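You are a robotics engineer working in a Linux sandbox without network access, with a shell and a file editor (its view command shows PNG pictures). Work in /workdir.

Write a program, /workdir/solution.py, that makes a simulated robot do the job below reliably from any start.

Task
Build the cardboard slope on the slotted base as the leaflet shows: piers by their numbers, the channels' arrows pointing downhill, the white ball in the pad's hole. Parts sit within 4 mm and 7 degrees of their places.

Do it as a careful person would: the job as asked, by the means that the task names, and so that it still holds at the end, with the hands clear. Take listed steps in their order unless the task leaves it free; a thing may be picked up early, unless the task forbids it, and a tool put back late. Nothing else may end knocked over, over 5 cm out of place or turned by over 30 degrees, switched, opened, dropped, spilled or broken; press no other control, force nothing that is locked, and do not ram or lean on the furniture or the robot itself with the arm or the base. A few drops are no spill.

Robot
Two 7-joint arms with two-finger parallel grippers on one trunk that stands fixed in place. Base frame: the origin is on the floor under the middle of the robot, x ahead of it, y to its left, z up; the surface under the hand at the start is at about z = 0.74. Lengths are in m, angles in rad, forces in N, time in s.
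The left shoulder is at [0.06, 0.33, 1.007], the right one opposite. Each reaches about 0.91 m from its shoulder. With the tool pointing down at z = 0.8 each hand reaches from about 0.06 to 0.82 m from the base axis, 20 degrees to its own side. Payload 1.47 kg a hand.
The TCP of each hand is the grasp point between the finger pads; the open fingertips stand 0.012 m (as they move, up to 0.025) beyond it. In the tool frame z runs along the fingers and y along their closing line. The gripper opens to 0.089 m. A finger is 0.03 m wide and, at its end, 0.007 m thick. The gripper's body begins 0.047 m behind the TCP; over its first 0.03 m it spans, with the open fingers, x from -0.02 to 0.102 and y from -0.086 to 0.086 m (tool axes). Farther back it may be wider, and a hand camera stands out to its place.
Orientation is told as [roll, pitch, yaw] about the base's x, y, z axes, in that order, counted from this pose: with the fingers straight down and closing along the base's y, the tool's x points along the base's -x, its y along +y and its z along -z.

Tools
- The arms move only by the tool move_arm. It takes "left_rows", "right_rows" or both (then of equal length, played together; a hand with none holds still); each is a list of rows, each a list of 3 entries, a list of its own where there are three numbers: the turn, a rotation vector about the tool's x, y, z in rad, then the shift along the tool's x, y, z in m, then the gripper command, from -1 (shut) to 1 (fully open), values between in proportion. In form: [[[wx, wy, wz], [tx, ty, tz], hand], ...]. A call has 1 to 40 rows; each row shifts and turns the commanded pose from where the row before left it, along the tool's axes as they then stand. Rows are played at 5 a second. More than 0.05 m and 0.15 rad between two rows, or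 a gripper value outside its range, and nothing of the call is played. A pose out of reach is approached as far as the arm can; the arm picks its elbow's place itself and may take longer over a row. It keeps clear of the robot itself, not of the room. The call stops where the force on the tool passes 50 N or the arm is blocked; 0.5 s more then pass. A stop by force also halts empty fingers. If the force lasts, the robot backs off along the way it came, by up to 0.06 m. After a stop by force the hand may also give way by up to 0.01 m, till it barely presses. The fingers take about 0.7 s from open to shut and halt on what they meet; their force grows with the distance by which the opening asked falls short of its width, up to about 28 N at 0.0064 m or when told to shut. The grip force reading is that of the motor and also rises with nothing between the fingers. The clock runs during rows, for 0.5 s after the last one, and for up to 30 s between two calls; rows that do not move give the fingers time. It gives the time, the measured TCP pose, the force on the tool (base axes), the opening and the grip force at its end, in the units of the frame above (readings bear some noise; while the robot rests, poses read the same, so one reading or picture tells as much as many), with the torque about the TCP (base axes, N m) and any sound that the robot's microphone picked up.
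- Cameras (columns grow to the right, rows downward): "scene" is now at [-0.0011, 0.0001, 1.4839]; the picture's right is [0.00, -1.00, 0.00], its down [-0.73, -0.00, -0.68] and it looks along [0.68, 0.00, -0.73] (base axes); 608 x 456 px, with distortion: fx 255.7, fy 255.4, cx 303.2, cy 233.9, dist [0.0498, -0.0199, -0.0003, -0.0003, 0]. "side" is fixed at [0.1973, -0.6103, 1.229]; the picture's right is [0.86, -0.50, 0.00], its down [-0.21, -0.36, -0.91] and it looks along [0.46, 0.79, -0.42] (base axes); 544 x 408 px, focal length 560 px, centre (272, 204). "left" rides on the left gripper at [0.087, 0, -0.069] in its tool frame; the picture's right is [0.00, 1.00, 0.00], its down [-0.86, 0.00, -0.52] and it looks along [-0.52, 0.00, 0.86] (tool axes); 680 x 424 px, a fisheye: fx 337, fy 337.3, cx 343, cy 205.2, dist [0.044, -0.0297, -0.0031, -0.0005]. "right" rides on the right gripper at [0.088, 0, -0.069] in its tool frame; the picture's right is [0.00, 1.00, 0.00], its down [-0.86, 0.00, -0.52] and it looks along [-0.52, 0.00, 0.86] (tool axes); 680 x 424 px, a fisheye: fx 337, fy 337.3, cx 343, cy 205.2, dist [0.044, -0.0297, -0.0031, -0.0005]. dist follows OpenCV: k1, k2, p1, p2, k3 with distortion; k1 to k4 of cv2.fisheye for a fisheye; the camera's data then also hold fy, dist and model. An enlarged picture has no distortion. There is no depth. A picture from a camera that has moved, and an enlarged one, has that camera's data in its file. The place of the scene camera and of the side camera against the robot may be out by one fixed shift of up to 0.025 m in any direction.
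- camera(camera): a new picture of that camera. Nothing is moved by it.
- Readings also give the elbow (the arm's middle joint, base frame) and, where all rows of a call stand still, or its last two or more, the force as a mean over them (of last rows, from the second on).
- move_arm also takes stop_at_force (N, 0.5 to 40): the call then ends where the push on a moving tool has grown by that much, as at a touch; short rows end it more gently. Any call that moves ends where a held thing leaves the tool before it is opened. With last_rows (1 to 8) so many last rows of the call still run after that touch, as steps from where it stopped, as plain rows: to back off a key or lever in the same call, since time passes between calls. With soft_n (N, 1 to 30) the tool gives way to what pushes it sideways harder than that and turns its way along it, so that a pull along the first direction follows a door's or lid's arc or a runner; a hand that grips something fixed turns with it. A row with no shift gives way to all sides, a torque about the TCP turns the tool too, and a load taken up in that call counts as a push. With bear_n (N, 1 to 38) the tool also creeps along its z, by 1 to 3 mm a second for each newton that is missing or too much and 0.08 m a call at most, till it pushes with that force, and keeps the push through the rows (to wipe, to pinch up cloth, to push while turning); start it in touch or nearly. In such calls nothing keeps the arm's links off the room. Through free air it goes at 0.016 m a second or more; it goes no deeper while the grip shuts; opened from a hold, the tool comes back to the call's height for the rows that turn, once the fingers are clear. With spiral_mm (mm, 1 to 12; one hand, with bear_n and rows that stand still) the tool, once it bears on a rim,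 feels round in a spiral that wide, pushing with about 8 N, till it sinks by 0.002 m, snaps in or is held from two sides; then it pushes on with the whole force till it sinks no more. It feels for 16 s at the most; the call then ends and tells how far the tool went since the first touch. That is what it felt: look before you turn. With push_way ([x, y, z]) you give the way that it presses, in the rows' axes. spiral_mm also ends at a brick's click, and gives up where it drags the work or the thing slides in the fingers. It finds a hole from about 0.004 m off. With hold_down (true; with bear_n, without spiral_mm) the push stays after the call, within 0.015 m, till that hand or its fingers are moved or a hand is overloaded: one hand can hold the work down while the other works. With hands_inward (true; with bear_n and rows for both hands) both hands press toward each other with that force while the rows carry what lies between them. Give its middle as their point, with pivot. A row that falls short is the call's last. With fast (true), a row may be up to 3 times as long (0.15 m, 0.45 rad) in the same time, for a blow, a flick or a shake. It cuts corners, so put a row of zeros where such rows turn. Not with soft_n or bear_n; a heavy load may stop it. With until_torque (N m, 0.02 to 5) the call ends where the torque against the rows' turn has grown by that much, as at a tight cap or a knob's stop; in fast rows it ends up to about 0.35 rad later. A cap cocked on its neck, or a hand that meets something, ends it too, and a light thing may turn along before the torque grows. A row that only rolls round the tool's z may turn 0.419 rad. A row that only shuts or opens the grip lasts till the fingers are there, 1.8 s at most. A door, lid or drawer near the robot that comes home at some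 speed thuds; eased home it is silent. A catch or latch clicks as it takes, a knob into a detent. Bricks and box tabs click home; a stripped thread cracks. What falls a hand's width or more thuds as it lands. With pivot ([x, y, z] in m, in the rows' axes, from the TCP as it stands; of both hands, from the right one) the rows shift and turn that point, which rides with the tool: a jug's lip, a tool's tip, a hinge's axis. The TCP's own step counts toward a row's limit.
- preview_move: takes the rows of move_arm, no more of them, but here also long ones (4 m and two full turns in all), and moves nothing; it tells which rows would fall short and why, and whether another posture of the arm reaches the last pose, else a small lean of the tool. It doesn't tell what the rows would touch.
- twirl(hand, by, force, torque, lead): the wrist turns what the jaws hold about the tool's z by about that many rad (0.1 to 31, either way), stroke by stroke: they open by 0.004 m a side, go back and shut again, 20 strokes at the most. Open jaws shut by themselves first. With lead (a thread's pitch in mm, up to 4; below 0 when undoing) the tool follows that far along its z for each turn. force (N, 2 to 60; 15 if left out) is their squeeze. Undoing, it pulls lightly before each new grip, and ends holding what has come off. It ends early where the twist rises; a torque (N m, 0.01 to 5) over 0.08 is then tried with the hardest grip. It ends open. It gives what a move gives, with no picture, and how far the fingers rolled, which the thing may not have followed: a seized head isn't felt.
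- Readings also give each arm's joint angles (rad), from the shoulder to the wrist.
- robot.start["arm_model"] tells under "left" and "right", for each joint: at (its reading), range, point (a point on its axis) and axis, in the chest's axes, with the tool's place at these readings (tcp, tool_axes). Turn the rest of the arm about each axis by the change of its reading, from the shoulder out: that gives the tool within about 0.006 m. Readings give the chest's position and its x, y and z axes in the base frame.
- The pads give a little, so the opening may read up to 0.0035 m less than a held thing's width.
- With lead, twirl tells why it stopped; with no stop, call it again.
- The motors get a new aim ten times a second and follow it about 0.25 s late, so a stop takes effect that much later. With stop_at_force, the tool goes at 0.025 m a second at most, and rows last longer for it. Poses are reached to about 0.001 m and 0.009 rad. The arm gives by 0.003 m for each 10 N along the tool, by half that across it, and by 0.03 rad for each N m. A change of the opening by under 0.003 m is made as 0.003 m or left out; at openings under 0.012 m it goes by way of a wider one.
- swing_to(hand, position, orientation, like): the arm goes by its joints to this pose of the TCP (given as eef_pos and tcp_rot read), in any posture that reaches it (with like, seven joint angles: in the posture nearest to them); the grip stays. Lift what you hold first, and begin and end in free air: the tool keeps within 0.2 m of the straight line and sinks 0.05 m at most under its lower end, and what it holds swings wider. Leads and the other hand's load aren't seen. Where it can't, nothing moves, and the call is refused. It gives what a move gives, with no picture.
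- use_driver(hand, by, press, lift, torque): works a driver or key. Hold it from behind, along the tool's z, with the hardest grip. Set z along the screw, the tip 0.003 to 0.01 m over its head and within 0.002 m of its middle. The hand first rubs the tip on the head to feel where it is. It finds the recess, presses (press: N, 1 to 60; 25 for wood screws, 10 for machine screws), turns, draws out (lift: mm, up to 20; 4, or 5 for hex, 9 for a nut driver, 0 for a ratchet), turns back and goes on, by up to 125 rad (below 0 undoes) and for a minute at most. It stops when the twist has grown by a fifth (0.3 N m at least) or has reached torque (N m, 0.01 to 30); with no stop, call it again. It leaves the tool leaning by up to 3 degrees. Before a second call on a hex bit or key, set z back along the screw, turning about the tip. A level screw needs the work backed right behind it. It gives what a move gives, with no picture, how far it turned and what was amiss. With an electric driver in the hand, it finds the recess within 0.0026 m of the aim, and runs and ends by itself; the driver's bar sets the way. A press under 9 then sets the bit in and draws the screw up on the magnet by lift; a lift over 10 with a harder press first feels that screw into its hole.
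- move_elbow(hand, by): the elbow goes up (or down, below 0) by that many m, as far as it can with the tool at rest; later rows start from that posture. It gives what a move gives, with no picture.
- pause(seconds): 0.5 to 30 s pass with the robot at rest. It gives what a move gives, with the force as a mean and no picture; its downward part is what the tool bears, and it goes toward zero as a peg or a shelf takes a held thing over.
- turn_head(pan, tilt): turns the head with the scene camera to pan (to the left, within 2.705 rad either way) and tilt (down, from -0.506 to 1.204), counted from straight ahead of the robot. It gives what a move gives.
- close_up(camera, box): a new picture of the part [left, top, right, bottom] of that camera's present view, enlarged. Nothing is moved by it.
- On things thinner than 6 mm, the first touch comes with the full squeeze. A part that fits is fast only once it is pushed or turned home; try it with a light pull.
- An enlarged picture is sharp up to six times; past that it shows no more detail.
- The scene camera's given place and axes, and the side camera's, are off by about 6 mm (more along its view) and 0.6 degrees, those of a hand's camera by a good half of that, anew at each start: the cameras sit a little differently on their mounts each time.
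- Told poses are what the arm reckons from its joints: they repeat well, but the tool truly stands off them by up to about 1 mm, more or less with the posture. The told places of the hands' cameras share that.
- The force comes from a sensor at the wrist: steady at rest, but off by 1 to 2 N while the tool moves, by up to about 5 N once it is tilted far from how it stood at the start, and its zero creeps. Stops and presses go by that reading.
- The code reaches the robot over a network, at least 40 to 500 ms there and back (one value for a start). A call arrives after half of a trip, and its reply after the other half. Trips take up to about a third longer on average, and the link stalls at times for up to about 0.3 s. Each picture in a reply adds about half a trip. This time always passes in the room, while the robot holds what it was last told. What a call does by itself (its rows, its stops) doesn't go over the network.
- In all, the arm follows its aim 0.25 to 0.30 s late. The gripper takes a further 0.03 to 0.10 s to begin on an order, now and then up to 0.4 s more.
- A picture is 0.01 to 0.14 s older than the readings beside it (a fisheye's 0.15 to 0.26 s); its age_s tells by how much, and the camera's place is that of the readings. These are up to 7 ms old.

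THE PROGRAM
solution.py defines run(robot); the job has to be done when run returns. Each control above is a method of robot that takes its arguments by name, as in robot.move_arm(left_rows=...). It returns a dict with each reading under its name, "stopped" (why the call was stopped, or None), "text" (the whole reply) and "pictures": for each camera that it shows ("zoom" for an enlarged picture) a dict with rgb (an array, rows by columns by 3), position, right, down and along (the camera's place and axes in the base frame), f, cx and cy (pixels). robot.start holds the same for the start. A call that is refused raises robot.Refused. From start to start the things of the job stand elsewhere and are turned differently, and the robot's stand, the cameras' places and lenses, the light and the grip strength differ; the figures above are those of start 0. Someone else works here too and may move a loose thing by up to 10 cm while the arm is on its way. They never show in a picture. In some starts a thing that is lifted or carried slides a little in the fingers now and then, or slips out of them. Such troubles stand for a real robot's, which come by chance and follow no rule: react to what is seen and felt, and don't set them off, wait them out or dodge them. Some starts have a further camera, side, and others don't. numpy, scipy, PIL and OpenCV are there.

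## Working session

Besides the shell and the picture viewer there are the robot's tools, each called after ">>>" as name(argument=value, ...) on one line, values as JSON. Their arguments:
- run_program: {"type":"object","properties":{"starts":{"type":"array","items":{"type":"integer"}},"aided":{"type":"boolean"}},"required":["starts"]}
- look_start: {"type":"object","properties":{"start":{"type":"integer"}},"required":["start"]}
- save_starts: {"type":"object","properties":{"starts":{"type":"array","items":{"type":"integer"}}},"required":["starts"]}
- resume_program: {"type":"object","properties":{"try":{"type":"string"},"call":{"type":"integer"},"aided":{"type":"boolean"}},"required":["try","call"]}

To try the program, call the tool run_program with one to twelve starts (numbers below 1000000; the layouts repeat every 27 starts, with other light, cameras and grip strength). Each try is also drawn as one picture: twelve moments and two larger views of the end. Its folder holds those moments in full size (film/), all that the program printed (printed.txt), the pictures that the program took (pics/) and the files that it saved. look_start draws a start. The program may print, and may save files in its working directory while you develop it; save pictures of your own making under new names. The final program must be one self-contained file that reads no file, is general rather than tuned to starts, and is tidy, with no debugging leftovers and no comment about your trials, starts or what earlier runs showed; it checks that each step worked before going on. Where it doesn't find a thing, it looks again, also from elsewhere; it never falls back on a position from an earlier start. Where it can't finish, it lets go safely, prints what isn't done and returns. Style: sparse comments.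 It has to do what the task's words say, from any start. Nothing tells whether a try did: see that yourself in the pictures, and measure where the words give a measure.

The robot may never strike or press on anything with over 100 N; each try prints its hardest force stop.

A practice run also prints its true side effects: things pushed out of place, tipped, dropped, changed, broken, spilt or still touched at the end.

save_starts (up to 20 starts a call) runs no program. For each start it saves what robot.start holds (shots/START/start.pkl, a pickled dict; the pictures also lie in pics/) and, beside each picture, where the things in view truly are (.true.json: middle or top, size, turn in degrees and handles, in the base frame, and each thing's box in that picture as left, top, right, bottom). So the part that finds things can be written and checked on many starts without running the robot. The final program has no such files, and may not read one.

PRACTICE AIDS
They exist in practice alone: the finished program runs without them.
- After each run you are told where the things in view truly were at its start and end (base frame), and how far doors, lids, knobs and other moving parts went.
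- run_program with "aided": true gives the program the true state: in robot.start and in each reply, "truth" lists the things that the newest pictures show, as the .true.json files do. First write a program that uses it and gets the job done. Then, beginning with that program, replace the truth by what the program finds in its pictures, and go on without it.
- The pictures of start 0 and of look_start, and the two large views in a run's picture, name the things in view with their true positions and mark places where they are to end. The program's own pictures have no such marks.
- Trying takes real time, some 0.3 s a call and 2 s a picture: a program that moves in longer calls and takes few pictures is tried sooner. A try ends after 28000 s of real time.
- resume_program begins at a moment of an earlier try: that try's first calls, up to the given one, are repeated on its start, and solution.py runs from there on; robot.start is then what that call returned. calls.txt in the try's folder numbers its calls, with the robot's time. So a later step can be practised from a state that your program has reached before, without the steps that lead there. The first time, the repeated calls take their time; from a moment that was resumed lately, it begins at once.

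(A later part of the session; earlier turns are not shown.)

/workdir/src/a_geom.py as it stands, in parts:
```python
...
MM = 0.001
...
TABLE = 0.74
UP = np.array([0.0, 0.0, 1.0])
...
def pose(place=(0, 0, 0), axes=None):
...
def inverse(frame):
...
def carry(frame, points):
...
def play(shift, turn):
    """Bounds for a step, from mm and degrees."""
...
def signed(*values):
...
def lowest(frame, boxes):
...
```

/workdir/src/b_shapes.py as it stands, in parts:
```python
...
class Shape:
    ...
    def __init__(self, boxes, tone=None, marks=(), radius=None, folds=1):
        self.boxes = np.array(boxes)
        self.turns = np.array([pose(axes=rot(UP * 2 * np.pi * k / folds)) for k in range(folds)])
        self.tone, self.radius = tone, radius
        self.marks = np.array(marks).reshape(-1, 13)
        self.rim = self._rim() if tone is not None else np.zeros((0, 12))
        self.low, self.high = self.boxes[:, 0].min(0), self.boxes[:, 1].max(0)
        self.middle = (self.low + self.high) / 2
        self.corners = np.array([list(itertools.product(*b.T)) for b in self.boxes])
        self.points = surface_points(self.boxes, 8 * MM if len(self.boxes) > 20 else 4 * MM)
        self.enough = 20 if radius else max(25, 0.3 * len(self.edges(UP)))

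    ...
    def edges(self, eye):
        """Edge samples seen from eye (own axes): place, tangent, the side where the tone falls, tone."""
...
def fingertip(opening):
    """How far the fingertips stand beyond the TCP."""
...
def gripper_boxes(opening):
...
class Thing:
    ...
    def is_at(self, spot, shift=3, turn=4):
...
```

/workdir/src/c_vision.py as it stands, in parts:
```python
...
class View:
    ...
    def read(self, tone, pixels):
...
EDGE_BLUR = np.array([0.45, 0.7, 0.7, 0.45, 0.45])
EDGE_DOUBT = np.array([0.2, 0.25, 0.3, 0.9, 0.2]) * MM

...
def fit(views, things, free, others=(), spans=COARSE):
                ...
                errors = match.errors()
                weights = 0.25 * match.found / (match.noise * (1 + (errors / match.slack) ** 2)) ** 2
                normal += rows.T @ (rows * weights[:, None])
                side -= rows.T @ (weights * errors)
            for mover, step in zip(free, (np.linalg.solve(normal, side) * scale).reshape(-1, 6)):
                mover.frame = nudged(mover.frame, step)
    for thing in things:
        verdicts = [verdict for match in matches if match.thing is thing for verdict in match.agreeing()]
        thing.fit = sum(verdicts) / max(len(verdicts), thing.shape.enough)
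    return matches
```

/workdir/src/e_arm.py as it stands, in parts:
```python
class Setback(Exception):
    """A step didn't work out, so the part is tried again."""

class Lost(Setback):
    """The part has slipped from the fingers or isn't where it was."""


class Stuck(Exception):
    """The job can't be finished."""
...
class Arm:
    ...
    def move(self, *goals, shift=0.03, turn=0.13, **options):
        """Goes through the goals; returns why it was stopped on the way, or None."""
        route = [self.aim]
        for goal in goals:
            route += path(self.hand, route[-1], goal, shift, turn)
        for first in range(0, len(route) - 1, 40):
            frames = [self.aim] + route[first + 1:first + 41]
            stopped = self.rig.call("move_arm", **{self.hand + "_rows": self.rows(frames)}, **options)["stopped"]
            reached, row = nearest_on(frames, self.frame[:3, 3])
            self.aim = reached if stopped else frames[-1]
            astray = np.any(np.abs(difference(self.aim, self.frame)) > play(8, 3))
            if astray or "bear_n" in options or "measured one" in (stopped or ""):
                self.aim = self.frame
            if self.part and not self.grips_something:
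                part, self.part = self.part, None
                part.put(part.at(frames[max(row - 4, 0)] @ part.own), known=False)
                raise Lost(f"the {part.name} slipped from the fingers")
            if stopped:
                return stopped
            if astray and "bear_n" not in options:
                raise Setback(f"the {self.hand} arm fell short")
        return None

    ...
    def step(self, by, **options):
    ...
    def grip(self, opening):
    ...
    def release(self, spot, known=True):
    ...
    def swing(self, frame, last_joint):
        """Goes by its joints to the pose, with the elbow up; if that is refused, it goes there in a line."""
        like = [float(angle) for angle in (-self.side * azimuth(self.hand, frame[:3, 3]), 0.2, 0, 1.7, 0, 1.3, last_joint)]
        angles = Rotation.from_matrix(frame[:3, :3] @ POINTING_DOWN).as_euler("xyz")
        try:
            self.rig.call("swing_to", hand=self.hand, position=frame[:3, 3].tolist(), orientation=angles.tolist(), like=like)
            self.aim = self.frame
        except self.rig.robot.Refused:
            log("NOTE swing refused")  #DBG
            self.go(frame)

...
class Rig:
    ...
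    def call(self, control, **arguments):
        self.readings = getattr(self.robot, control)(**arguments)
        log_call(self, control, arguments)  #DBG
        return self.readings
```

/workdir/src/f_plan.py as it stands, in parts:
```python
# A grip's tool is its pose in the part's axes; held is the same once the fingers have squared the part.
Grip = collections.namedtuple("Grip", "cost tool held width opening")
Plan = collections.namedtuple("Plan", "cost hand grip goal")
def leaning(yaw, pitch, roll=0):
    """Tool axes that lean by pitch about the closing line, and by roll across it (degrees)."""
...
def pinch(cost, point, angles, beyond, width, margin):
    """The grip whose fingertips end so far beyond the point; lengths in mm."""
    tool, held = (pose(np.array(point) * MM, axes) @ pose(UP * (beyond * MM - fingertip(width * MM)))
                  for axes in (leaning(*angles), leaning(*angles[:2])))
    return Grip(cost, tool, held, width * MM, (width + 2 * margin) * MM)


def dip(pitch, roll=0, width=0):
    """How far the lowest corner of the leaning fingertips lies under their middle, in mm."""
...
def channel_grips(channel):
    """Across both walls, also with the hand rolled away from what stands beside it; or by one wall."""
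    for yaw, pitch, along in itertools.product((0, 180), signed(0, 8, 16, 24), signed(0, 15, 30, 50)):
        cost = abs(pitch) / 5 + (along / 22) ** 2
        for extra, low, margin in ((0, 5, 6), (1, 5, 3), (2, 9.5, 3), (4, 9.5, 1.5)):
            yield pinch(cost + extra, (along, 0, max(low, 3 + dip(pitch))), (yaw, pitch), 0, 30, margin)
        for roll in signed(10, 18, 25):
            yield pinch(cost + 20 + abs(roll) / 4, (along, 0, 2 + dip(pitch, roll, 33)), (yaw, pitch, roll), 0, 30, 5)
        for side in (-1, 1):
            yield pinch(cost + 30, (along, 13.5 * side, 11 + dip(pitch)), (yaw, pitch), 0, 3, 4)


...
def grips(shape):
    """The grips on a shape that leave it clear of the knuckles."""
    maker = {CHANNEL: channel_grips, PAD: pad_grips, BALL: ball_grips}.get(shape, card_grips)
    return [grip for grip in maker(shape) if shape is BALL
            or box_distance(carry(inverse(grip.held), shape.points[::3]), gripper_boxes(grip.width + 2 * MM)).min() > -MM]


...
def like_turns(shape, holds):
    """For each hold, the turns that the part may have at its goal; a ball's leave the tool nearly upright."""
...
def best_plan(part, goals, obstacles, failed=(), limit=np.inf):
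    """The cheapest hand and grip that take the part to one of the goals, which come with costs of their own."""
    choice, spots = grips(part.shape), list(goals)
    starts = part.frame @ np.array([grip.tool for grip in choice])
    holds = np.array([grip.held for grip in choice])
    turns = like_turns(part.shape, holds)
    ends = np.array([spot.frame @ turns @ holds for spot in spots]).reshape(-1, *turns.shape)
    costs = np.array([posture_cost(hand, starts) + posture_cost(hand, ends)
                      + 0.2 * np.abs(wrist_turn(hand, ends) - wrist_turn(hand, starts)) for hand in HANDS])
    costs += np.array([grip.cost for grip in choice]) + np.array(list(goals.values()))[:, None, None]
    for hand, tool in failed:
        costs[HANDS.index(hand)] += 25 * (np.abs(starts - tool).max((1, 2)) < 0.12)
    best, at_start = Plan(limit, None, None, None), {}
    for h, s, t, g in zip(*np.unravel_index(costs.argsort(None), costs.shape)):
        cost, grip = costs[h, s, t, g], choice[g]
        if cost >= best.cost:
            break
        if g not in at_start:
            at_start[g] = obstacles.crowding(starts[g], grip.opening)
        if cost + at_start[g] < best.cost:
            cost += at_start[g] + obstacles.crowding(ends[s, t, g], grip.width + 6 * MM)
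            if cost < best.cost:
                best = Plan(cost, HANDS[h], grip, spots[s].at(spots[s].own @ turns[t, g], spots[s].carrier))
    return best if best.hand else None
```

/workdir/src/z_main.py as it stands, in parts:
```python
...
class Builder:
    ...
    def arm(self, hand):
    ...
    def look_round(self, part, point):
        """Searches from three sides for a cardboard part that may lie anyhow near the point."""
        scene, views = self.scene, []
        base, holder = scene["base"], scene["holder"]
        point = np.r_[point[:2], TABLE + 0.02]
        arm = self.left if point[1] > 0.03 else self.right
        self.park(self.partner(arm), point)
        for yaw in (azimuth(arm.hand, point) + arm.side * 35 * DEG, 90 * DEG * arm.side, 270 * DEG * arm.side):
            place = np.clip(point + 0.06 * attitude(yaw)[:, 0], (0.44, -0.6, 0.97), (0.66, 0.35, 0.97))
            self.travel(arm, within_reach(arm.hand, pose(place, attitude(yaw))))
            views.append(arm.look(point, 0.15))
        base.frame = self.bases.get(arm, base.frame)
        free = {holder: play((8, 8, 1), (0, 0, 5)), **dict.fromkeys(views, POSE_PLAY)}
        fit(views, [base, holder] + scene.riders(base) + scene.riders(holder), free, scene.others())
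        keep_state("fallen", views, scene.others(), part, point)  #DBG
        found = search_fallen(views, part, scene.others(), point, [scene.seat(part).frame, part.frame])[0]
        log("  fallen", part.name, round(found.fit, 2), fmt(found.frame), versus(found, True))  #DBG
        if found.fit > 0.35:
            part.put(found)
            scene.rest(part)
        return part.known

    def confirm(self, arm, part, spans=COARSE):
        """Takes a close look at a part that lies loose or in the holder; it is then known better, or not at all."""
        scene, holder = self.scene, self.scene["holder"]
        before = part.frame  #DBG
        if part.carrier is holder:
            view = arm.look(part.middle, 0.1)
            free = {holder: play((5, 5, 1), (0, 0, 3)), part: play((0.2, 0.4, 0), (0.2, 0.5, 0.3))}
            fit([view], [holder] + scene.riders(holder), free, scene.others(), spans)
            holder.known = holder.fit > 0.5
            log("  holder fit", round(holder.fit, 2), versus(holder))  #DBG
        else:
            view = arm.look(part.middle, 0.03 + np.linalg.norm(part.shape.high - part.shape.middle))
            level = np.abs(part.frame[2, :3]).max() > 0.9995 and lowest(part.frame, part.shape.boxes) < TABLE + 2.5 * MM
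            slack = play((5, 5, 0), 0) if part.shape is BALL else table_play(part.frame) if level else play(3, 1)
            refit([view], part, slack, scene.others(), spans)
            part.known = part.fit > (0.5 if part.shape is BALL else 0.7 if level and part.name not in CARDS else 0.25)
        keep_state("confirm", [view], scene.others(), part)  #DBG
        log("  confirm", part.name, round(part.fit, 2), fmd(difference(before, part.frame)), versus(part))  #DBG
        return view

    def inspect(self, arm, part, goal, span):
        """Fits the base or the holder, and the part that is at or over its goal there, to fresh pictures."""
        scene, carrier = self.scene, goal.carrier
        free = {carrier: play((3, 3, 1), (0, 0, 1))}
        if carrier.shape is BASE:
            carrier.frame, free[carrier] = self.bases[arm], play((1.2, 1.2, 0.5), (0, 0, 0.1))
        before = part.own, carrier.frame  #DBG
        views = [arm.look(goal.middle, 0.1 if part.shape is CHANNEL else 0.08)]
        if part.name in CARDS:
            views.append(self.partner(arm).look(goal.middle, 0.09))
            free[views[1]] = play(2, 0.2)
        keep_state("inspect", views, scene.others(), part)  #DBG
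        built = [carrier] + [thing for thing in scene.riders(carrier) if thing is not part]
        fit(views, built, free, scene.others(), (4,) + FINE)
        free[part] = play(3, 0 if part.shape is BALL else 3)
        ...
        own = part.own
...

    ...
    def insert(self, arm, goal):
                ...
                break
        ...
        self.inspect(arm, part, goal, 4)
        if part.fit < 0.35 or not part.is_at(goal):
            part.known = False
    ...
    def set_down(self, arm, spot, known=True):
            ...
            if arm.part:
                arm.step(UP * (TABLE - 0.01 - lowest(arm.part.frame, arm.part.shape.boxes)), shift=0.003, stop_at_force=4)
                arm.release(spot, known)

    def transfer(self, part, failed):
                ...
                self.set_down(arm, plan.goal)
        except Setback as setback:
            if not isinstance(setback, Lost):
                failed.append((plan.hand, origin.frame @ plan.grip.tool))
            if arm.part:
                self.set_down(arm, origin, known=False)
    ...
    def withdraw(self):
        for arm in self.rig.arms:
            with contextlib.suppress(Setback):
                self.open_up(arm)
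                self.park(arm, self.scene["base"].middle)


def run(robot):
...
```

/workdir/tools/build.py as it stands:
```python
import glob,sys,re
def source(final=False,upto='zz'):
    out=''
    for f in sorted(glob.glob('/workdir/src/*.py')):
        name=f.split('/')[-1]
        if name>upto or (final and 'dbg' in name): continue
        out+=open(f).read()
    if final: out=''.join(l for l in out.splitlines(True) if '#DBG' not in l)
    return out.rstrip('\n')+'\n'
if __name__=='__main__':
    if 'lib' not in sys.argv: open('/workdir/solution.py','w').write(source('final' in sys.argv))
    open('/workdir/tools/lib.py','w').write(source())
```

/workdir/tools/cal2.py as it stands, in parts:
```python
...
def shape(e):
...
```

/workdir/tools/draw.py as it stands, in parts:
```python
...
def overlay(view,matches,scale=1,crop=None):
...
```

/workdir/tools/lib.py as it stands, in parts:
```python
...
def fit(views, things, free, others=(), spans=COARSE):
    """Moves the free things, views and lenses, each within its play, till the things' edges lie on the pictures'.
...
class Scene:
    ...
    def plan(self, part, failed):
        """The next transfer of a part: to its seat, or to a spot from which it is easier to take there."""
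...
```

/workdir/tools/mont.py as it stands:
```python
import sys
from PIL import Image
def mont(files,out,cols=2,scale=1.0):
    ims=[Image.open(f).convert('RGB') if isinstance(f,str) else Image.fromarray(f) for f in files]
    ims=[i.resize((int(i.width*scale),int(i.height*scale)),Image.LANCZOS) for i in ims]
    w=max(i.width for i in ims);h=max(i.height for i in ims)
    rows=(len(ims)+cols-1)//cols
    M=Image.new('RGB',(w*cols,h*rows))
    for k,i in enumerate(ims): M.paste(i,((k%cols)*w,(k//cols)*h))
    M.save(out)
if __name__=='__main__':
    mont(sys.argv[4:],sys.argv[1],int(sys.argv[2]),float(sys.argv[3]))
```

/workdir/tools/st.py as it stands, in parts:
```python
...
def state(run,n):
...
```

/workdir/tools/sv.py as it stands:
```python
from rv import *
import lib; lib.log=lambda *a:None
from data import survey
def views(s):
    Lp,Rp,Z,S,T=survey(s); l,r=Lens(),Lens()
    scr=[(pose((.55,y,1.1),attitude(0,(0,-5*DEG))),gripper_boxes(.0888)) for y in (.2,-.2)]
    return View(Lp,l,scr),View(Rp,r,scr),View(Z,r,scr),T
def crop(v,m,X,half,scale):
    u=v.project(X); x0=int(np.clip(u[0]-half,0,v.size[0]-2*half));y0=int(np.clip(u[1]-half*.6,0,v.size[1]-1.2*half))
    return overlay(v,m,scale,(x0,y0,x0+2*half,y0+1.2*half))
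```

```bash
cd /workdir; cat tools/st.py; cat tools/brief.py; cat tools/f.sh; python tools/st.py 3 018_start4:24 018_start0:54 018_start0:55
```

```text
from rv import *
import lib; lib.log=lambda *a:None
def shape_of(n):
    return {'base':BASE,'holder':HOLDER,'pad':PAD,'ball':BALL}.get(n) or CARDS.get(n) or (LEAFLET if n.startswith('leaf') else CHANNEL)
def state(run,n):
    d=(glob.glob('/workdir/runs/'+run) or glob.glob('/workdir/runs/'+run+'*'))[0]
    tag,nums,th=pickle.load(open(d+'/s%03d.pkl'%n,'rb'))
    W={a:Thing(a,shape_of(a),f) for a,f,c in th}
    for a,f,c in th:
        if c in W: W[a].ride(W[c])
    return [loadv(run+'/',k) if False else loadv(run,k) for k in nums],W
def show(run,n,names=None,size=450):
    vs,W=state(run,n); T=[t for t in W.values() if names is None or t.name in names]
    m=fit(vs,T,{T[0]:play(0,0)},list(W.values()),(1.5,))
    return [overlay(v,m,size/v.size[0]) for v in vs]
if __name__=='__main__':
    ims=[]
    for a in sys.argv[2:]:
        r,n=a.split(':'); ims+=show(r,int(n))
    mont(ims,'/workdir/view/a.png',int(sys.argv[1]),1.0)
import sys,glob,re
for d in sorted(glob.glob('/workdir/runs/'+sys.argv[1]+'*'),key=lambda d:(d.split('_')[0],int(d.split('start')[-1]))):
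    print(d.split('/')[-1],end=': ')
    try: L=open(d+'/log.txt').read().splitlines()
    except Exception: print('no log'); continue
    t=''
    for l in L:
        m=re.match(r'    #(\d+) (\d+)s',l)
        if m: t='#%s %ss'%m.groups()
        if l.startswith('=='):
            w=l.split(' cost ')[0].split()[1:]; to=l.split(' to ')[1][0]; print(' %s%s:%s%s'%(w[0][:2],w[-2][-1] if w[-2][-1].isdigit() else '',w[-1][0].upper(),'' if to=='b' else '>'+to),end='')
        elif 'SPIRAL' in l: print('~',end='')
        elif l.startswith(('SETBACK','STUCK','NOTE','  fallen')): print('\n     ',t,re.sub(' +',' ',l.replace('; the commanded pose is now the measured one',''))[:230],end='\n    ')
        elif 'TEXT' in l and ('thud' in l or 'ound' in l or 'short' in l): print('\n     ',l.strip()[:140],end='\n    ')
        elif 'inspect' in l:
            m=re.search(r'part ([\d.]+) \[([^\]]*)\] \[([^\]]*)\]',l); v=[abs(float(x)) for x in m.group(2).split()]; a=[abs(float(x)) for x in m.group(3).split()]
            if float(m.group(1))<0.55 or max(v)>3.2 or max(a)>3.2: print(' <%s>'%re.sub(' +',' ',m.group(0)[5:]),end='')
    print('',t)
    p=open(d+'/printed.txt').read().strip()
    if p: print('   PRINTED',p[-600:])
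f () 
{ 
    awk -v a="$2" -v b="$3" '{ if (match($0,/^    #[0-9]+/)) n=substr($1,2)+0; if (n>=a && n<=b) print }' runs/$1/log.txt | grep -v " view " | sed 's/  */ /g' | cut -c1-${4:-170}
}Traceback (most recent call last):
  File "/workdir/tools/st.py", line 19, in <module>
    r,n=a.split(':'); ims+=show(r,int(n))
                           ~~~~^^^^^^^^^^
  File "/workdir/tools/st.py", line 13, in show
    vs,W=state(run,n); T=[t for t in W.values() if names is None or t.name in names]
         ~~~~~^^^^^^^
  File "/workdir/tools/st.py", line 10, in state
    if c in W: W[a].ride(W[c])
               ^^^^^^^^^
AttributeError: 'Thing' object has no attribute 'ride'
```

View /workdir/view/a.png

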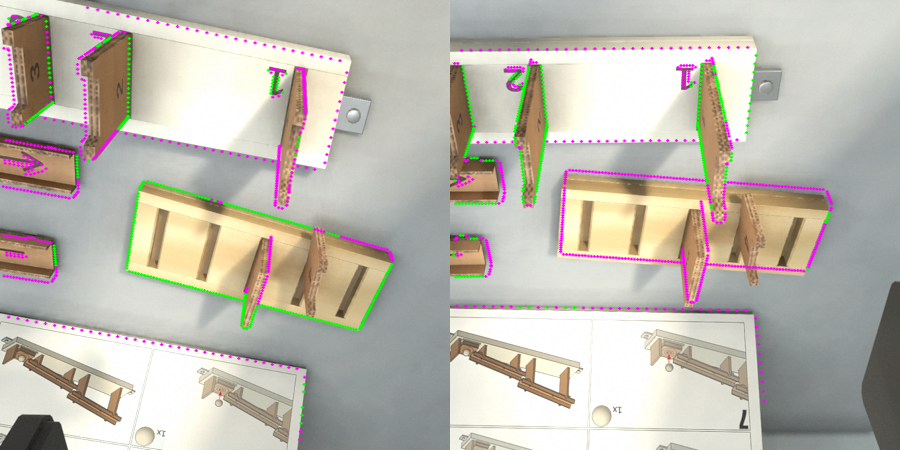

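```bash
cd /workdir; sed -i 's/if c in W: W\[a\].ride(W\[c\])/if c in W: W[a].own, W[a].carrier = inverse(W[c].frame) @ f, W[c]/' tools/st.py; cat tools/rv.py; python tools/build.py lib; python tools/st.py 3 018_start4:24 018_start0:54 018_start0:55
```

```text
import sys,pickle,glob; sys.path.insert(0,'/workdir/tools')
from lib import *
from draw import overlay
from mont import mont
def loadv(run,n,lens=None):
    hand,p,frame,gains,screens=pickle.load(open((glob.glob('/workdir/runs/'+run) or glob.glob('/workdir/runs/'+run+'*'))[0]+'/v%03d.pkl'%n,'rb'))
    p['rgb']=cv2.imdecode(p['rgb'],1)
    if lens is None: lens=Lens(); lens.frame=frame; lens.gains=gains
    v=View(p,lens,screens); v.hand=hand
    return v
def tonepic(v,k,lo,hi): return np.dstack([((v.tones[k]-lo)/(hi-lo)*255).clip(0,255).astype(np.uint8)]*3)
if __name__=='__main__':
    mont([loadv(sys.argv[1],int(n)).rgb for n in sys.argv[4:]],'/workdir/view/a.png',int(sys.argv[2]),float(sys.argv[3]))
```

View /workdir/view/a.png

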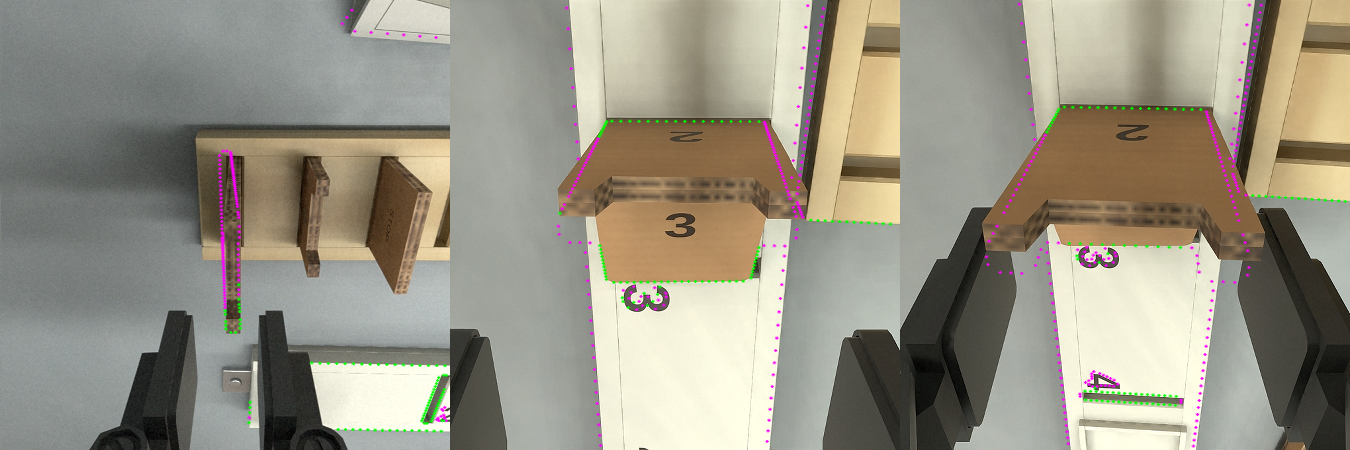

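```bash
cd /workdir; grep -n "holder\|confirm\|^==\|FIND\|SETB" runs/018_start4/log.txt | head -30 | cut -c1-200; cat tools/t6.py; cat tools/draw.py
```

```text
10:seek holder 0.85 [722.8 107.7 739.4] [ -0.2  -0.1 -88. ]
23:  confirm pad 1.0 [ 0.9  0.7 -0.1] [ 0.3 -0.2 -0.2] vs truth [-1.  -0.6 -0.2]
26:  confirm lower channel 0.82 [-0.3 -0.5  0.5] [0.1 0.1 0.4] vs truth [ 0.3 -1.   0.6]
29:  confirm upper channel 0.77 [-0.5 -0.5  0.5] [0.1 0.2 0.3] vs truth [ 1.  -1.1  0.5]
32:  confirm ball 0.88 [1.8 1.  0. ] [0. 0. 0.] vs truth [ 0.1 -1.4  0.5]
46:holder 1.0 [714.4 114.1 740. ] [  0.    0.  -87.9] vs truth [-0.6 -2.9  0. ] ['1 0.69', '2 0.79', '3 0.55', '4 0.22', 'p 0.58']
47:== pier 1 left cost 1.4 grip [ 0.  -1.7 88.7] [-180.  -10.   90.] open 20 to base [558.5 148.4 746. ] [  0.   0. -90.]
51:  holder fit 0.6 vs truth [ 0.8 -4.4  3.5]
52:  confirm pier 1 0.47 [1.6 1.1 3.5] [-0.  -0.2 -0.6] vs truth [ 0.  -4.2  3.5]
55:  holder fit 0.65 vs truth [ 0.1 -1.6  1.5]
56:  confirm pier 1 0.48 [-2.8 -0.2 -2. ] [-0.   0.4  0.5] vs truth [-0.2 -1.7  1.5]
78:== pier 2 left cost 0.1 grip [ 0.   0.  72.8] [-180.    0.   90.] open 20 to base [557.8  37.3 745.7] [  0.    0.  -89.9]
82:  holder fit 0.44 vs truth [1.3 3.2 1.5]
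83:  confirm pier 2 0.17 [-2.3  1.7  0.1] [0.  3.5 0. ] vs truth [0.8 0.1 1.5]
84:SETBACK pier 2 the pier 2 isn't where it was
85:FIND holder [716. 118. 751.]
90:seek holder 0.93 [714.7 115.  739.5] [ -0.3  -0.1 -88.2]
91:== pier 2 left cost 0.2 grip [ 0.   0.  72.8] [-180.    0.   90.] open 20 to base [557.8  37.3 745.7] [  0.    0.  -89.9]
96:  holder fit 0.8 vs truth [-0.4 -1.1  0.2]
97:  confirm pier 2 0.49 [ 0.6 -0.2  0.8] [-0.  -3.1 -0.3] vs truth [-0.8 -1.3  0.1]
100:  holder fit 0.7 vs truth [-0.1 -1.8  1.6]
101:  confirm pier 2 0.49 [0.7 0.  1.3] [ 0.  -0.1 -0.1] vs truth [-0.8 -1.9  1.5]
123:== pier 3 left cost 5.3 grip [ 0.  -3.2 62.5] [-180.  -10.   90.] open 20 to base [558.5 -11.9 746.1] [  0.    0.  -89.9]
128:  holder fit 0.73 vs truth [-0.9 -2.2 -0.3]
129:  confirm pier 3 0.42 [ 1.2 -1.3 -1.8] [ 0.   0.1 -0.2] vs truth [-1.7 -2.1  0.4]
132:  holder fit 0.58 vs truth [ 0.1 -2.1  1.5]
133:  confirm pier 3 0.41 [-0.1  1.   1.8] [-0.   0.2 -0.1] vs truth [-0.6 -2.   2.2]
158:== pier 4 left cost 3.0 grip [ 0.   0.  41.8] [-180.    0.   90.] open 20 to base [ 558.  -121.7  746.5] [  0.   0. -90.]
163:  holder fit 0.74 vs truth [ 1.  -1.   0.5]
164:  confirm pier 4 0.39 [-1.2  0.9 -1. ] [ 0.  -0.3  0.1] vs truth [ 1.   0.3 -0.1]
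from sv import *
import time
def layout(s):
    T=survey(s)[4]
    K,cl=pickle.load(open('/workdir/view/lay%d.pkl'%s,'rb')); K=dict(K)
    S=Scene()
    def put(n,f,c=None):
        S[n].put(S[n].at(f))
        if c: S[n].put(S[n].at(inverse(c.frame)@f,c))
    put('base',K['base']);put('leaflet 1',K['leaf0']);put('leaflet 2',K['leaf1'])
    def tf(t,z=TABLE): return flat(*t['centre'][:2],t['yaw']*DEG,z)
    ch=[]
    for t in sorted(T,key=lambda t:t['name']!='pier holder'):
        n=t['name']
        if n=='pier holder': put('holder',tf(t))
        if n in('card pier','card backstop'):
            k=[k for k,h in HEIGHTS.items() if abs(h-t['size'][2]*1000)<.4][0]; put(k,tf(t,.746),S['holder'])
        if n=='card channel': ch.append(tf(t))
        if n=='target pad': put('pad',tf(t))
        if n=='white ball': put('ball',flat(*t['centre'][:2],0,.7495))
    ch.sort(key=lambda f:f[0,3])
    put('lower channel',ch[0]);put('upper channel',ch[1])
    keep=np.ones(len(cl),bool)
    for t in S.others(): keep&=box_distance(carry(inverse(t.frame),cl),t.shape.boxes)>.02
    S.clutter=cl[keep]
    return S
def run_plan(S,n,verbose=True):
    part=S[n]; out=''
    for k in range(4):
        p=S.plan(part,[])
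        if not p: out+=n+' NONE '; break
        y,l=yaw_and_lean((part.frame@p.grip.tool)[:3,:3]); y2,l2=yaw_and_lean((p.goal.frame@p.grip.held)[:3,:3])
        out+='%s:%s%.0f w%.0f l%.0f/%.0f%s '%(n[0]+n[-1],p.hand[0].upper(),p.cost,p.grip.width*1000,np.linalg.norm(l)/DEG,np.linalg.norm(l2)/DEG,{'base':'','holder':'>H','table':'>T'}[getattr(p.goal.carrier,'name','table')])
        part.put(p.goal)
        if S.in_place(part): break
    part.put(S.seat(part))
    return out
if __name__=='__main__':
  for s in map(int,sys.argv[1:]):
    S=layout(s); t0=time.time(); print(s,end=' ')
    for n in ORDER:
        if n=='lower channel': S.name_channels()
        print(run_plan(S,n),end='')
    print('%.1fs'%(time.time()-t0))
import numpy as np, cv2
from lib import *
def overlay(view,matches,scale=1,crop=None):
    im=np.ascontiguousarray(view.rgb).copy()
    im=(255*(im/max(np.percentile(im,99),60)).clip(0,1)**0.8).astype(np.uint8)
    if scale!=1: im=cv2.resize(im,None,fx=scale,fy=scale,interpolation=cv2.INTER_CUBIC)
    for m in matches:
        if m.view is not view: continue
        px=(view.project(carry(m.thing.frame,m.points))+0.5)*scale-0.5
        for p,a in zip(px,m.agreeing()):
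            cv2.circle(im,(int(p[0]*16),int(p[1]*16)),14,(0,255,0) if a else (255,0,255),-1,cv2.LINE_AA,4)
    if crop: im=im[int(crop[1]*scale):int(crop[3]*scale),int(crop[0]*scale):int(crop[2]*scale)]
    return im
```

```bash
cd /workdir; grep -n "calibrated" runs/01[78]*/log.txt | cut -c1-200; grep -n " view \|holder fit" runs/018_start4/log.txt | sed -n 14,30p; cat > tools/t9.py <<'E'
from st import *
ims=[]
for n in map(int,sys.argv[2:]):
    vs,W=state(sys.argv[1],n)
    if 'holder' not in W:
        W['holder']=state(sys.argv[1],int(sys.argv[2]))[1]['holder']
    T=[W['holder']]
    m=fit(vs,T,{T[0]:play(0,0)},list(W.values()),(1.5,))
    print(T[0].fit)
    ims.append(overlay(vs[0],m,650/vs[0].size[0]))
mont(ims,'/workdir/view/a.png',2,1.0)
E
cd tools; python t9.py 018_start4 15 16 24 26
```

```text
runs/018_start0/log.txt:18:calibrated right 1.0 [557.4 130.5 740. ] [  0.   0. -90.] lens [-1.5  6.  -7.3] [-0.2 -0.   0.2]
runs/018_start0/log.txt:40:calibrated left 1.0 [559.5 131.  740. ] [  0.    0.  -90.4] lens [-0.2  4.   5.7] [ 0.3 -0.3  0.4]
runs/018_start26/log.txt:18:calibrated right 0.99 [610.  -19.9 740. ] [  0.   0. -90.] lens [-0.4 -2.5 -0.4] [0.1 0.3 0.3]
runs/018_start26/log.txt:40:calibrated left 1.0 [608.9 -20.1 740. ] [  0.    0.  -89.8] lens [ 0.   0.1 -5.7] [ 0.2  0.2 -0.1]
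runs/018_start4/log.txt:18:calibrated right 0.99 [559.1 -19.8 740. ] [  0.    0.  -90.2] lens [-1.7  1.8  8.4] [ 0.1 -0.3  0.3]
runs/018_start4/log.txt:40:calibrated left 1.0 [558.5 -21.6 740. ] [  0.   0. -90.] lens [ 5.4 -1.2 -6.7] [ 0.4  0.4 -0.1]
42:    #28 view 14 left
44:    #30 view 15 left
50:    #33 view 16 left
51:  holder fit 0.6 vs truth [ 0.8 -4.4  3.5]
54:    #35 view 17 left
55:  holder fit 0.65 vs truth [ 0.1 -1.6  1.5]
63:    #41 view 18 left
64:    #42 view 19 right
67:    #44 view 20 left
68:    #45 view 21 right
75:    #49 view 22 left
76:    #50 view 23 right
81:    #53 view 24 left
82:  holder fit 0.44 vs truth [1.3 3.2 1.5]
89:    #57 view 25 left
95:    #61 view 26 left
96:  holder fit 0.8 vs truth [-0.4 -1.1  0.2]Traceback (most recent call last):
  File "/workdir/tools/t9.py", line 4, in <module>
    vs,W=state(sys.argv[1],n)
         ~~~~~^^^^^^^^^^^^^^^
  File "/workdir/tools/st.py", line 7, in state
    tag,nums,th=pickle.load(open(d+'/s%03d.pkl'%n,'rb'))
                            ~~~~^^^^^^^^^^^^^^^^^^^^^^^
FileNotFoundError: [Errno 2] No such file or directory: '/workdir/runs/018_start4/s015.pkl'
```

```bash
cd /workdir/tools; python t9.py 018_start4 16 17 24 26
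```

```text
0.6047904191616766
0.6545454545454545
0.2413793103448276
0.7954545454545454
```

View /workdir/view/a.png

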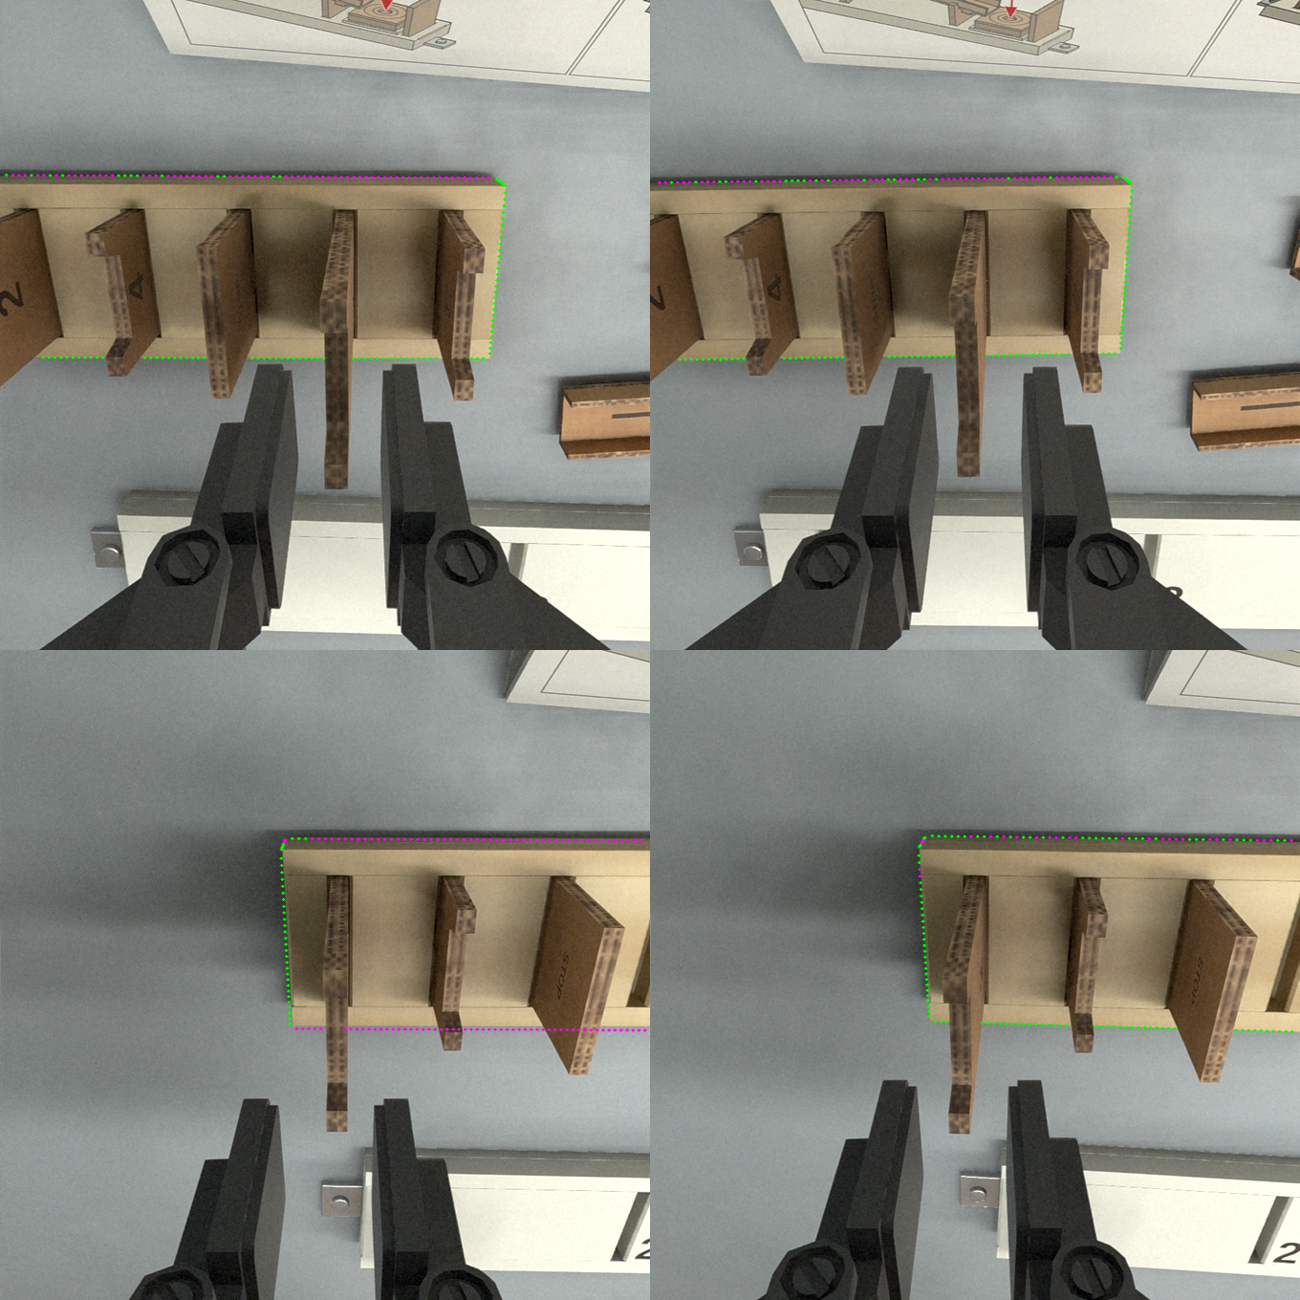

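```bash
cd /workdir; python - <<'E'
import re
def sub(path,a,b,n=1):
    s=open(path).read(); assert s.count(a)>=1,(path,a); open(path,'w').write(s.replace(a,b) if n==0 else s.replace(a,b,n))
V,P,M,A='src/c_vision.py','src/f_plan.py','src/z_main.py','src/e_arm.py'
sub(V,"EDGE_DOUBT = np.array([0.2, 0.25, 0.3, 0.9, 0.2]) * MM","EDGE_DOUBT = np.array([0.2, 0.25, 0.55, 0.9, 0.2]) * MM")
sub(V,"""    Each thing's fit becomes the share of its visible edges that the pictures confirm.\"\"\"""","""    Each thing's fit becomes the share of its visible edges that the pictures confirm. Where too few are visible,
    a known thing has the benefit of the doubt.\"\"\"""")
sub(V,"""        thing.fit = sum(verdicts) / max(len(verdicts), thing.shape.enough)
""","""        thing.fit = np.mean(verdicts + [thing.known] * max(thing.shape.enough - len(verdicts), 0))
""")
sub('src/b_shapes.py',"max(25, 0.3 * len(self.edges(UP)))","max(25, len(self.edges(UP)) * 3 // 10)")
sub(P,"""# A grip's tool is its pose in the part's axes; held is the same once the fingers have squared the part.
Grip = collections.namedtuple("Grip", "cost tool held width opening")""","""# A grip's tool is its pose in the part's axes.
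Grip = collections.namedtuple("Grip", "cost tool width opening")""")
sub(P,"""    tool, held = (pose(np.array(point) * MM, axes) @ pose(UP * (beyond * MM - fingertip(width * MM)))
                  for axes in (leaning(*angles), leaning(*angles[:2])))
    return Grip(cost, tool, held, width * MM,""","""    tool = pose(np.array(point) * MM, leaning(*angles)) @ pose(UP * (beyond * MM - fingertip(width * MM)))
    return Grip(cost, tool, width * MM,""")
sub(P,"""        for roll in signed(10, 18, 25):
            yield pinch(cost + 20 + abs(roll) / 4, (along, 0, 2 + dip(pitch, roll, 33)), (yaw, pitch, roll), 0, 30, 5)
""","""        for roll in signed(10, 18):
            yield pinch(cost + 20 + abs(roll) / 4, (along, 0, 2 + dip(pitch, roll, 33)), (yaw, pitch, roll), 0, 31.5, 4)
""")
sub(P,"carry(inverse(grip.held), shape.points[::3]), gripper_boxes(grip.width + 2 * MM)).min() > -MM]","carry(inverse(grip.tool), shape.points[::3]), gripper_boxes(grip.width + 2 * MM)).min() > -MM]")
sub(P,"""    starts = part.frame @ np.array([grip.tool for grip in choice])
    holds = np.array([grip.held for grip in choice])
    turns = like_turns(part.shape, holds)
""","""    holds = np.array([grip.tool for grip in choice])
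    starts, turns = part.frame @ holds, like_turns(part.shape, holds)
""")
sub(M,"grip.held","grip.tool")
sub(M,"free = {holder: play((5, 5, 1), (0, 0, 3)), part:","free = {holder: play((5, 5, 0), (0, 0, 3)), part:")
sub(M,"free = {holder: play((8, 8, 1), (0, 0, 5)),","free = {holder: play((8, 8, 0), (0, 0, 5)),")
sub(M,"free = {carrier: play((3, 3, 1), (0, 0, 1))}","free = {carrier: play((3, 3, 0), (0, 0, 1))}")
sub(M,"""            if not isinstance(setback, Lost):
                failed.append((plan.hand, origin.frame @ plan.grip.tool))
""","""            failed.append((plan.hand, origin.frame @ plan.grip.tool))
""")
sub(M,"        except Setback as setback:\n            failed.append","        except Setback:\n            failed.append")
sub(M,"raise Lost(","raise Setback(",0)
sub(A,"raise Lost(","raise Setback(",0)
sub(A,'''class Lost(Setback):
    """The part has slipped from the fingers or isn't where it was."""


''','')
sub(M,"not part.is_at(goal):","not part.is_at(goal, (4, 3, 3)):")
sub(M,"""                arm.step(UP * (TABLE - 0.01 - lowest(arm.part.frame, arm.part.shape.boxes)), shift=0.003, stop_at_force=4)
                arm.release(spot, known)
""","""                with contextlib.suppress(Setback):
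                    arm.step(UP * (TABLE - 0.01 - lowest(arm.part.frame, arm.part.shape.boxes)), shift=0.003, stop_at_force=4)
            if arm.part:
                arm.release(spot, known)
""")
sub(A,"""        except self.rig.robot.Refused:
""","""        except Setback:
""")
sub(A,"""        self.readings = getattr(self.robot, control)(**arguments)
""","""        try:
            self.readings = getattr(self.robot, control)(**arguments)
        except self.robot.Refused as refusal:
            raise Setback(f"{control} was refused: {refusal}") from refusal
""")
E
sed -i 's/p.grip.held/p.grip.tool/' tools/t6.py; python tools/build.py; cd tools; python t6.py $(seq 0 26)
```

```text
0 p1:L0 w6 l0/0 p2:L0 w6 l0/0 p3:L1 w6 l0/0 p4:L2 w6 l0/0 pd:R1 w50 l0/0 bp:L1 w6 l0/0 ll:R0 w30 l0/8 ul:L25 w32 l18/20 bl:R5 w19 l12/0 2.4s
1 p1:L0 w6 l0/0 p2:L0 w6 l0/0 p3:L1 w6 l0/0 p4:L2 w6 l0/0 pd:R1 w50 l0/0 bp:L1 w6 l0/0 ll:R1 w30 l0/8 ul:L9 w30 l24/16 bl:R6 w19 l22/0 0.3s
2 p1:L0 w6 l0/1 p2:L0 w6 l0/1 p3:L1 w6 l0/1 p4:L2 w6 l0/1 pd:R1 w50 l0/1 bp:L2 w6 l10/10 ll:R1 w30 l0/9 ul:R5 w30 l16/25 bl:R5 w19 l12/1 0.4s
3 p1:L0 w6 l0/1 p2:L0 w6 l0/1 p3:L1 w6 l0/1 p4:L2 w6 l0/1 pd:R1 w50 l0/1 bp:L3 w6 l10/10 ll:R5 w30 l16/25 ul:R2 w30 l0/9 bl:R6 w19 l22/1 0.4s
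4 p1:L1 w6 l10/10 p2:L0 w6 l0/0 p3:L5 w6 l10/10 p4:L4 w6 l0/0 pd:R1 w50 l0/0 bp:L6 w6 l20/20 ll:R3 w30 l8/16 ul:R0 w30 l0/8 bl:R12 w19 l52/0 0.5s
5 p1:L0 w6 l0/0 p2:L0 w6 l0/0 p3:L1 w6 l0/0 p4:L3 w6 l0/0 pd:R1 w50 l0/0 bp:L1 w6 l0/0 ll:R7 w30 l16/7 ul:R2 w30 l8/17 bl:R7 w19 l22/0 0.3s
6 p1:L0 w6 l0/0 p2:L0 w6 l0/0 p3:L1 w6 l0/0 p4:L2 w6 l0/0 pd:R1 w50 l0/0 bp:L2 w6 l10/10 ll:R4 w30 l0/8 ul:R1 w30 l0/8 bl:R3 w19 l0/0 0.7s
7 p1:L1 w6 l10/10 p2:L0 w6 l0/0 p3:L4 w6 l10/10 p4:L2 w6 l0/0 pd:R1 w50 l0/0 bp:L2 w6 l10/10 ll:R2 w30 l0/8 ul:R0 w30 l0/8 bl:R3 w19 l0/0 0.7s
8 p1:L0 w6 l0/0 p2:L0 w6 l0/0 p3:L2 w6 l0/0 p4:L2 w6 l0/0 pd:R1 w50 l0/0 bp:L2 w6 l10/10 ll:R1 w30 l0/8 ul:R6 w30 l24/32 bl:R3 w19 l0/0 0.7s
9 p1:L0 w6 l0/0 p2:L0 w6 l0/0 p3:L1 w6 l0/0 p4:L3 w6 l0/0 pd:R1 w50 l0/0 bp:L1 w6 l0/0 ll:R0 w30 l0/9 ul:L7 w30 l24/15 bl:R5 w19 l12/0 0.4s
10 p1:L0 w6 l0/0 p2:L0 w6 l0/0 p3:L1 w6 l0/0 p4:L2 w6 l0/0 pd:R1 w50 l0/0 bp:L3 w6 l10/10 ll:R1 w30 l0/9 ul:R2 w30 l0/9 bl:R5 w19 l12/0 0.3s
11 p1:L0 w6 l0/0 p2:L0 w6 l0/0 p3:L1 w6 l0/0 p4:L3 w6 l0/0 pd:R1 w50 l0/0 bp:L3 w6 l10/10 ll:R4 w30 l8/16 ul:R1 w30 l0/8 bl:R7 w19 l22/0 0.2s
12 p1:L0 w6 l0/0 p2:L0 w6 l0/0 p3:L1 w6 l0/0 p4:L3 w6 l0/0 pd:R1 w50 l0/0 bp:L3 w6 l10/10 ll:R8 w30 l24/32 ul:R1 w30 l0/8 bl:R14 w19 l42/0 0.9s
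13 p1:L0 w6 l0/0 p2:L0 w6 l0/0 p3:L1 w6 l0/0 p4:L2 w6 l0/0 pd:R1 w50 l0/0 bp:L2 w6 l10/10 ll:R3 w30 l8/16 ul:R0 w30 l0/8 bl:R3 w19 l0/0 0.7s
14 p1:L0 w6 l0/0 p2:L0 w6 l0/0 p3:L1 w6 l0/0 p4:L2 w6 l0/0 pd:R1 w50 l0/0 bp:L5 w6 l20/20 ll:R8 w30 l16/24 ul:R1 w30 l0/8 bl:R3 w19 l0/0 0.6s
15 p1:L0 w6 l0/0 p2:L0 w6 l0/0 p3:L1 w6 l0/0 p4:L2 w6 l0/0 pd:R1 w50 l0/0 bp:L1 w6 l0/0 ll:R1 w30 l0/9 ul:L8 w30 l24/15 bl:R6 w19 l22/0 0.3s
16 p1:L0 w6 l0/0 p2:L0 w6 l0/0 p3:L1 w6 l0/0 p4:L2 w6 l0/0 pd:R1 w50 l0/0 bp:L2 w6 l10/10 ll:R0 w30 l0/9 ul:R7 w30 l8/17 bl:R6 w19 l22/0 0.4s
17 p1:L0 w6 l0/0 p2:L2 w6 l10/10 p3:L1 w6 l0/0 p4:L4 w6 l10/10 pd:R1 w50 l0/0 bp:L3 w6 l10/10 ll:R8 w30 l24/16 ul:R1 w30 l0/8 bl:R3 w19 l0/0 0.5s
18 p1:L0 w6 l0/0 p2:L0 w6 l0/0 p3:L1 w6 l0/0 p4:L2 w6 l0/0 pd:R1 w50 l0/0 bp:L1 w6 l0/0 ll:R0 w30 l0/8 ul:R5 w30 l16/24 bl:R12 w19 l42/0 0.2s
19 p1:L0 w6 l0/0 p2:L0 w6 l0/0 p3:L1 w6 l0/0 p4:L2 w6 l0/0 pd:R1 w50 l0/0 bp:L1 w6 l0/0 ll:R3 w30 l8/16 ul:L4 w30 l0/8 bl:R8 w19 l32/0 0.7s
20 p1:L1 w6 l0/0 p2:L0 w6 l0/0 p3:L4 w6 l10/10 p4:L5 w6 l10/10 pd:R1 w50 l0/0 bp:L8 w6 l35/35 ll:R0 w30 l0/8 ul:R25 w32 l18/20 bl:R3 w19 l0/0 0.9s
21 p1:L1 w6 l10/10 p2:L1 w6 l0/0 p3:R4 w6 l10/10 p4:L4 w6 l10/10 pd:R1 w50 l0/0 bp:R7 w6 l28/28 ll:R0 w30 l0/8 ul:R3 w30 l0/8 bl:R10 w19 l32/0 0.2s
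22 p1:L0 w6 l0/1 p2:L0 w6 l0/1 p3:L1 w6 l0/1 p4:L2 w6 l0/1 pd:R1 w50 l0/1 bp:L2 w6 l10/10 ll:R1 w30 l0/9 ul:R2 w30 l0/9 bl:R8 w19 l22/1 0.2s
23 p1:L0 w6 l0/0 p2:L0 w6 l0/0 p3:L1 w6 l0/0 p4:L2 w6 l0/0 pd:R1 w50 l0/0 bp:L2 w6 l10/10 ll:R4 w30 l8/16 ul:R1 w30 l0/8 bl:R10 w19 l42/0 0.2s
24 p1:L0 w6 l0/0 p2:L0 w6 l0/0 p3:L1 w6 l0/0 p4:L3 w6 l0/0 pd:R1 w50 l0/0 bp:L3 w6 l10/10 ll:R1 w30 l0/8 ul:R2 w30 l8/16 ball NONE 3.3s
25 p1:L0 w6 l0/0 p2:L0 w6 l0/0 p3:L1 w6 l0/0 p4:L2 w6 l0/0 pd:R1 w50 l0/0 bp:L1 w6 l0/0 ll:L0 w30 l0/8 ul:L4 w30 l0/8 bl:R6 w19 l22/0 0.9s
26 p1:L1 w6 l0/0 p2:L0 w6 l0/0 p3:L4 w6 l10/10 p4:L5 w6 l10/10 pd:R1 w50 l0/0 bp:L20 w52 l40/40 ll:R0 w30 l0/8 ul:R32 w32 l24/30 bl:R4 w19 l0/0 0.8s
```

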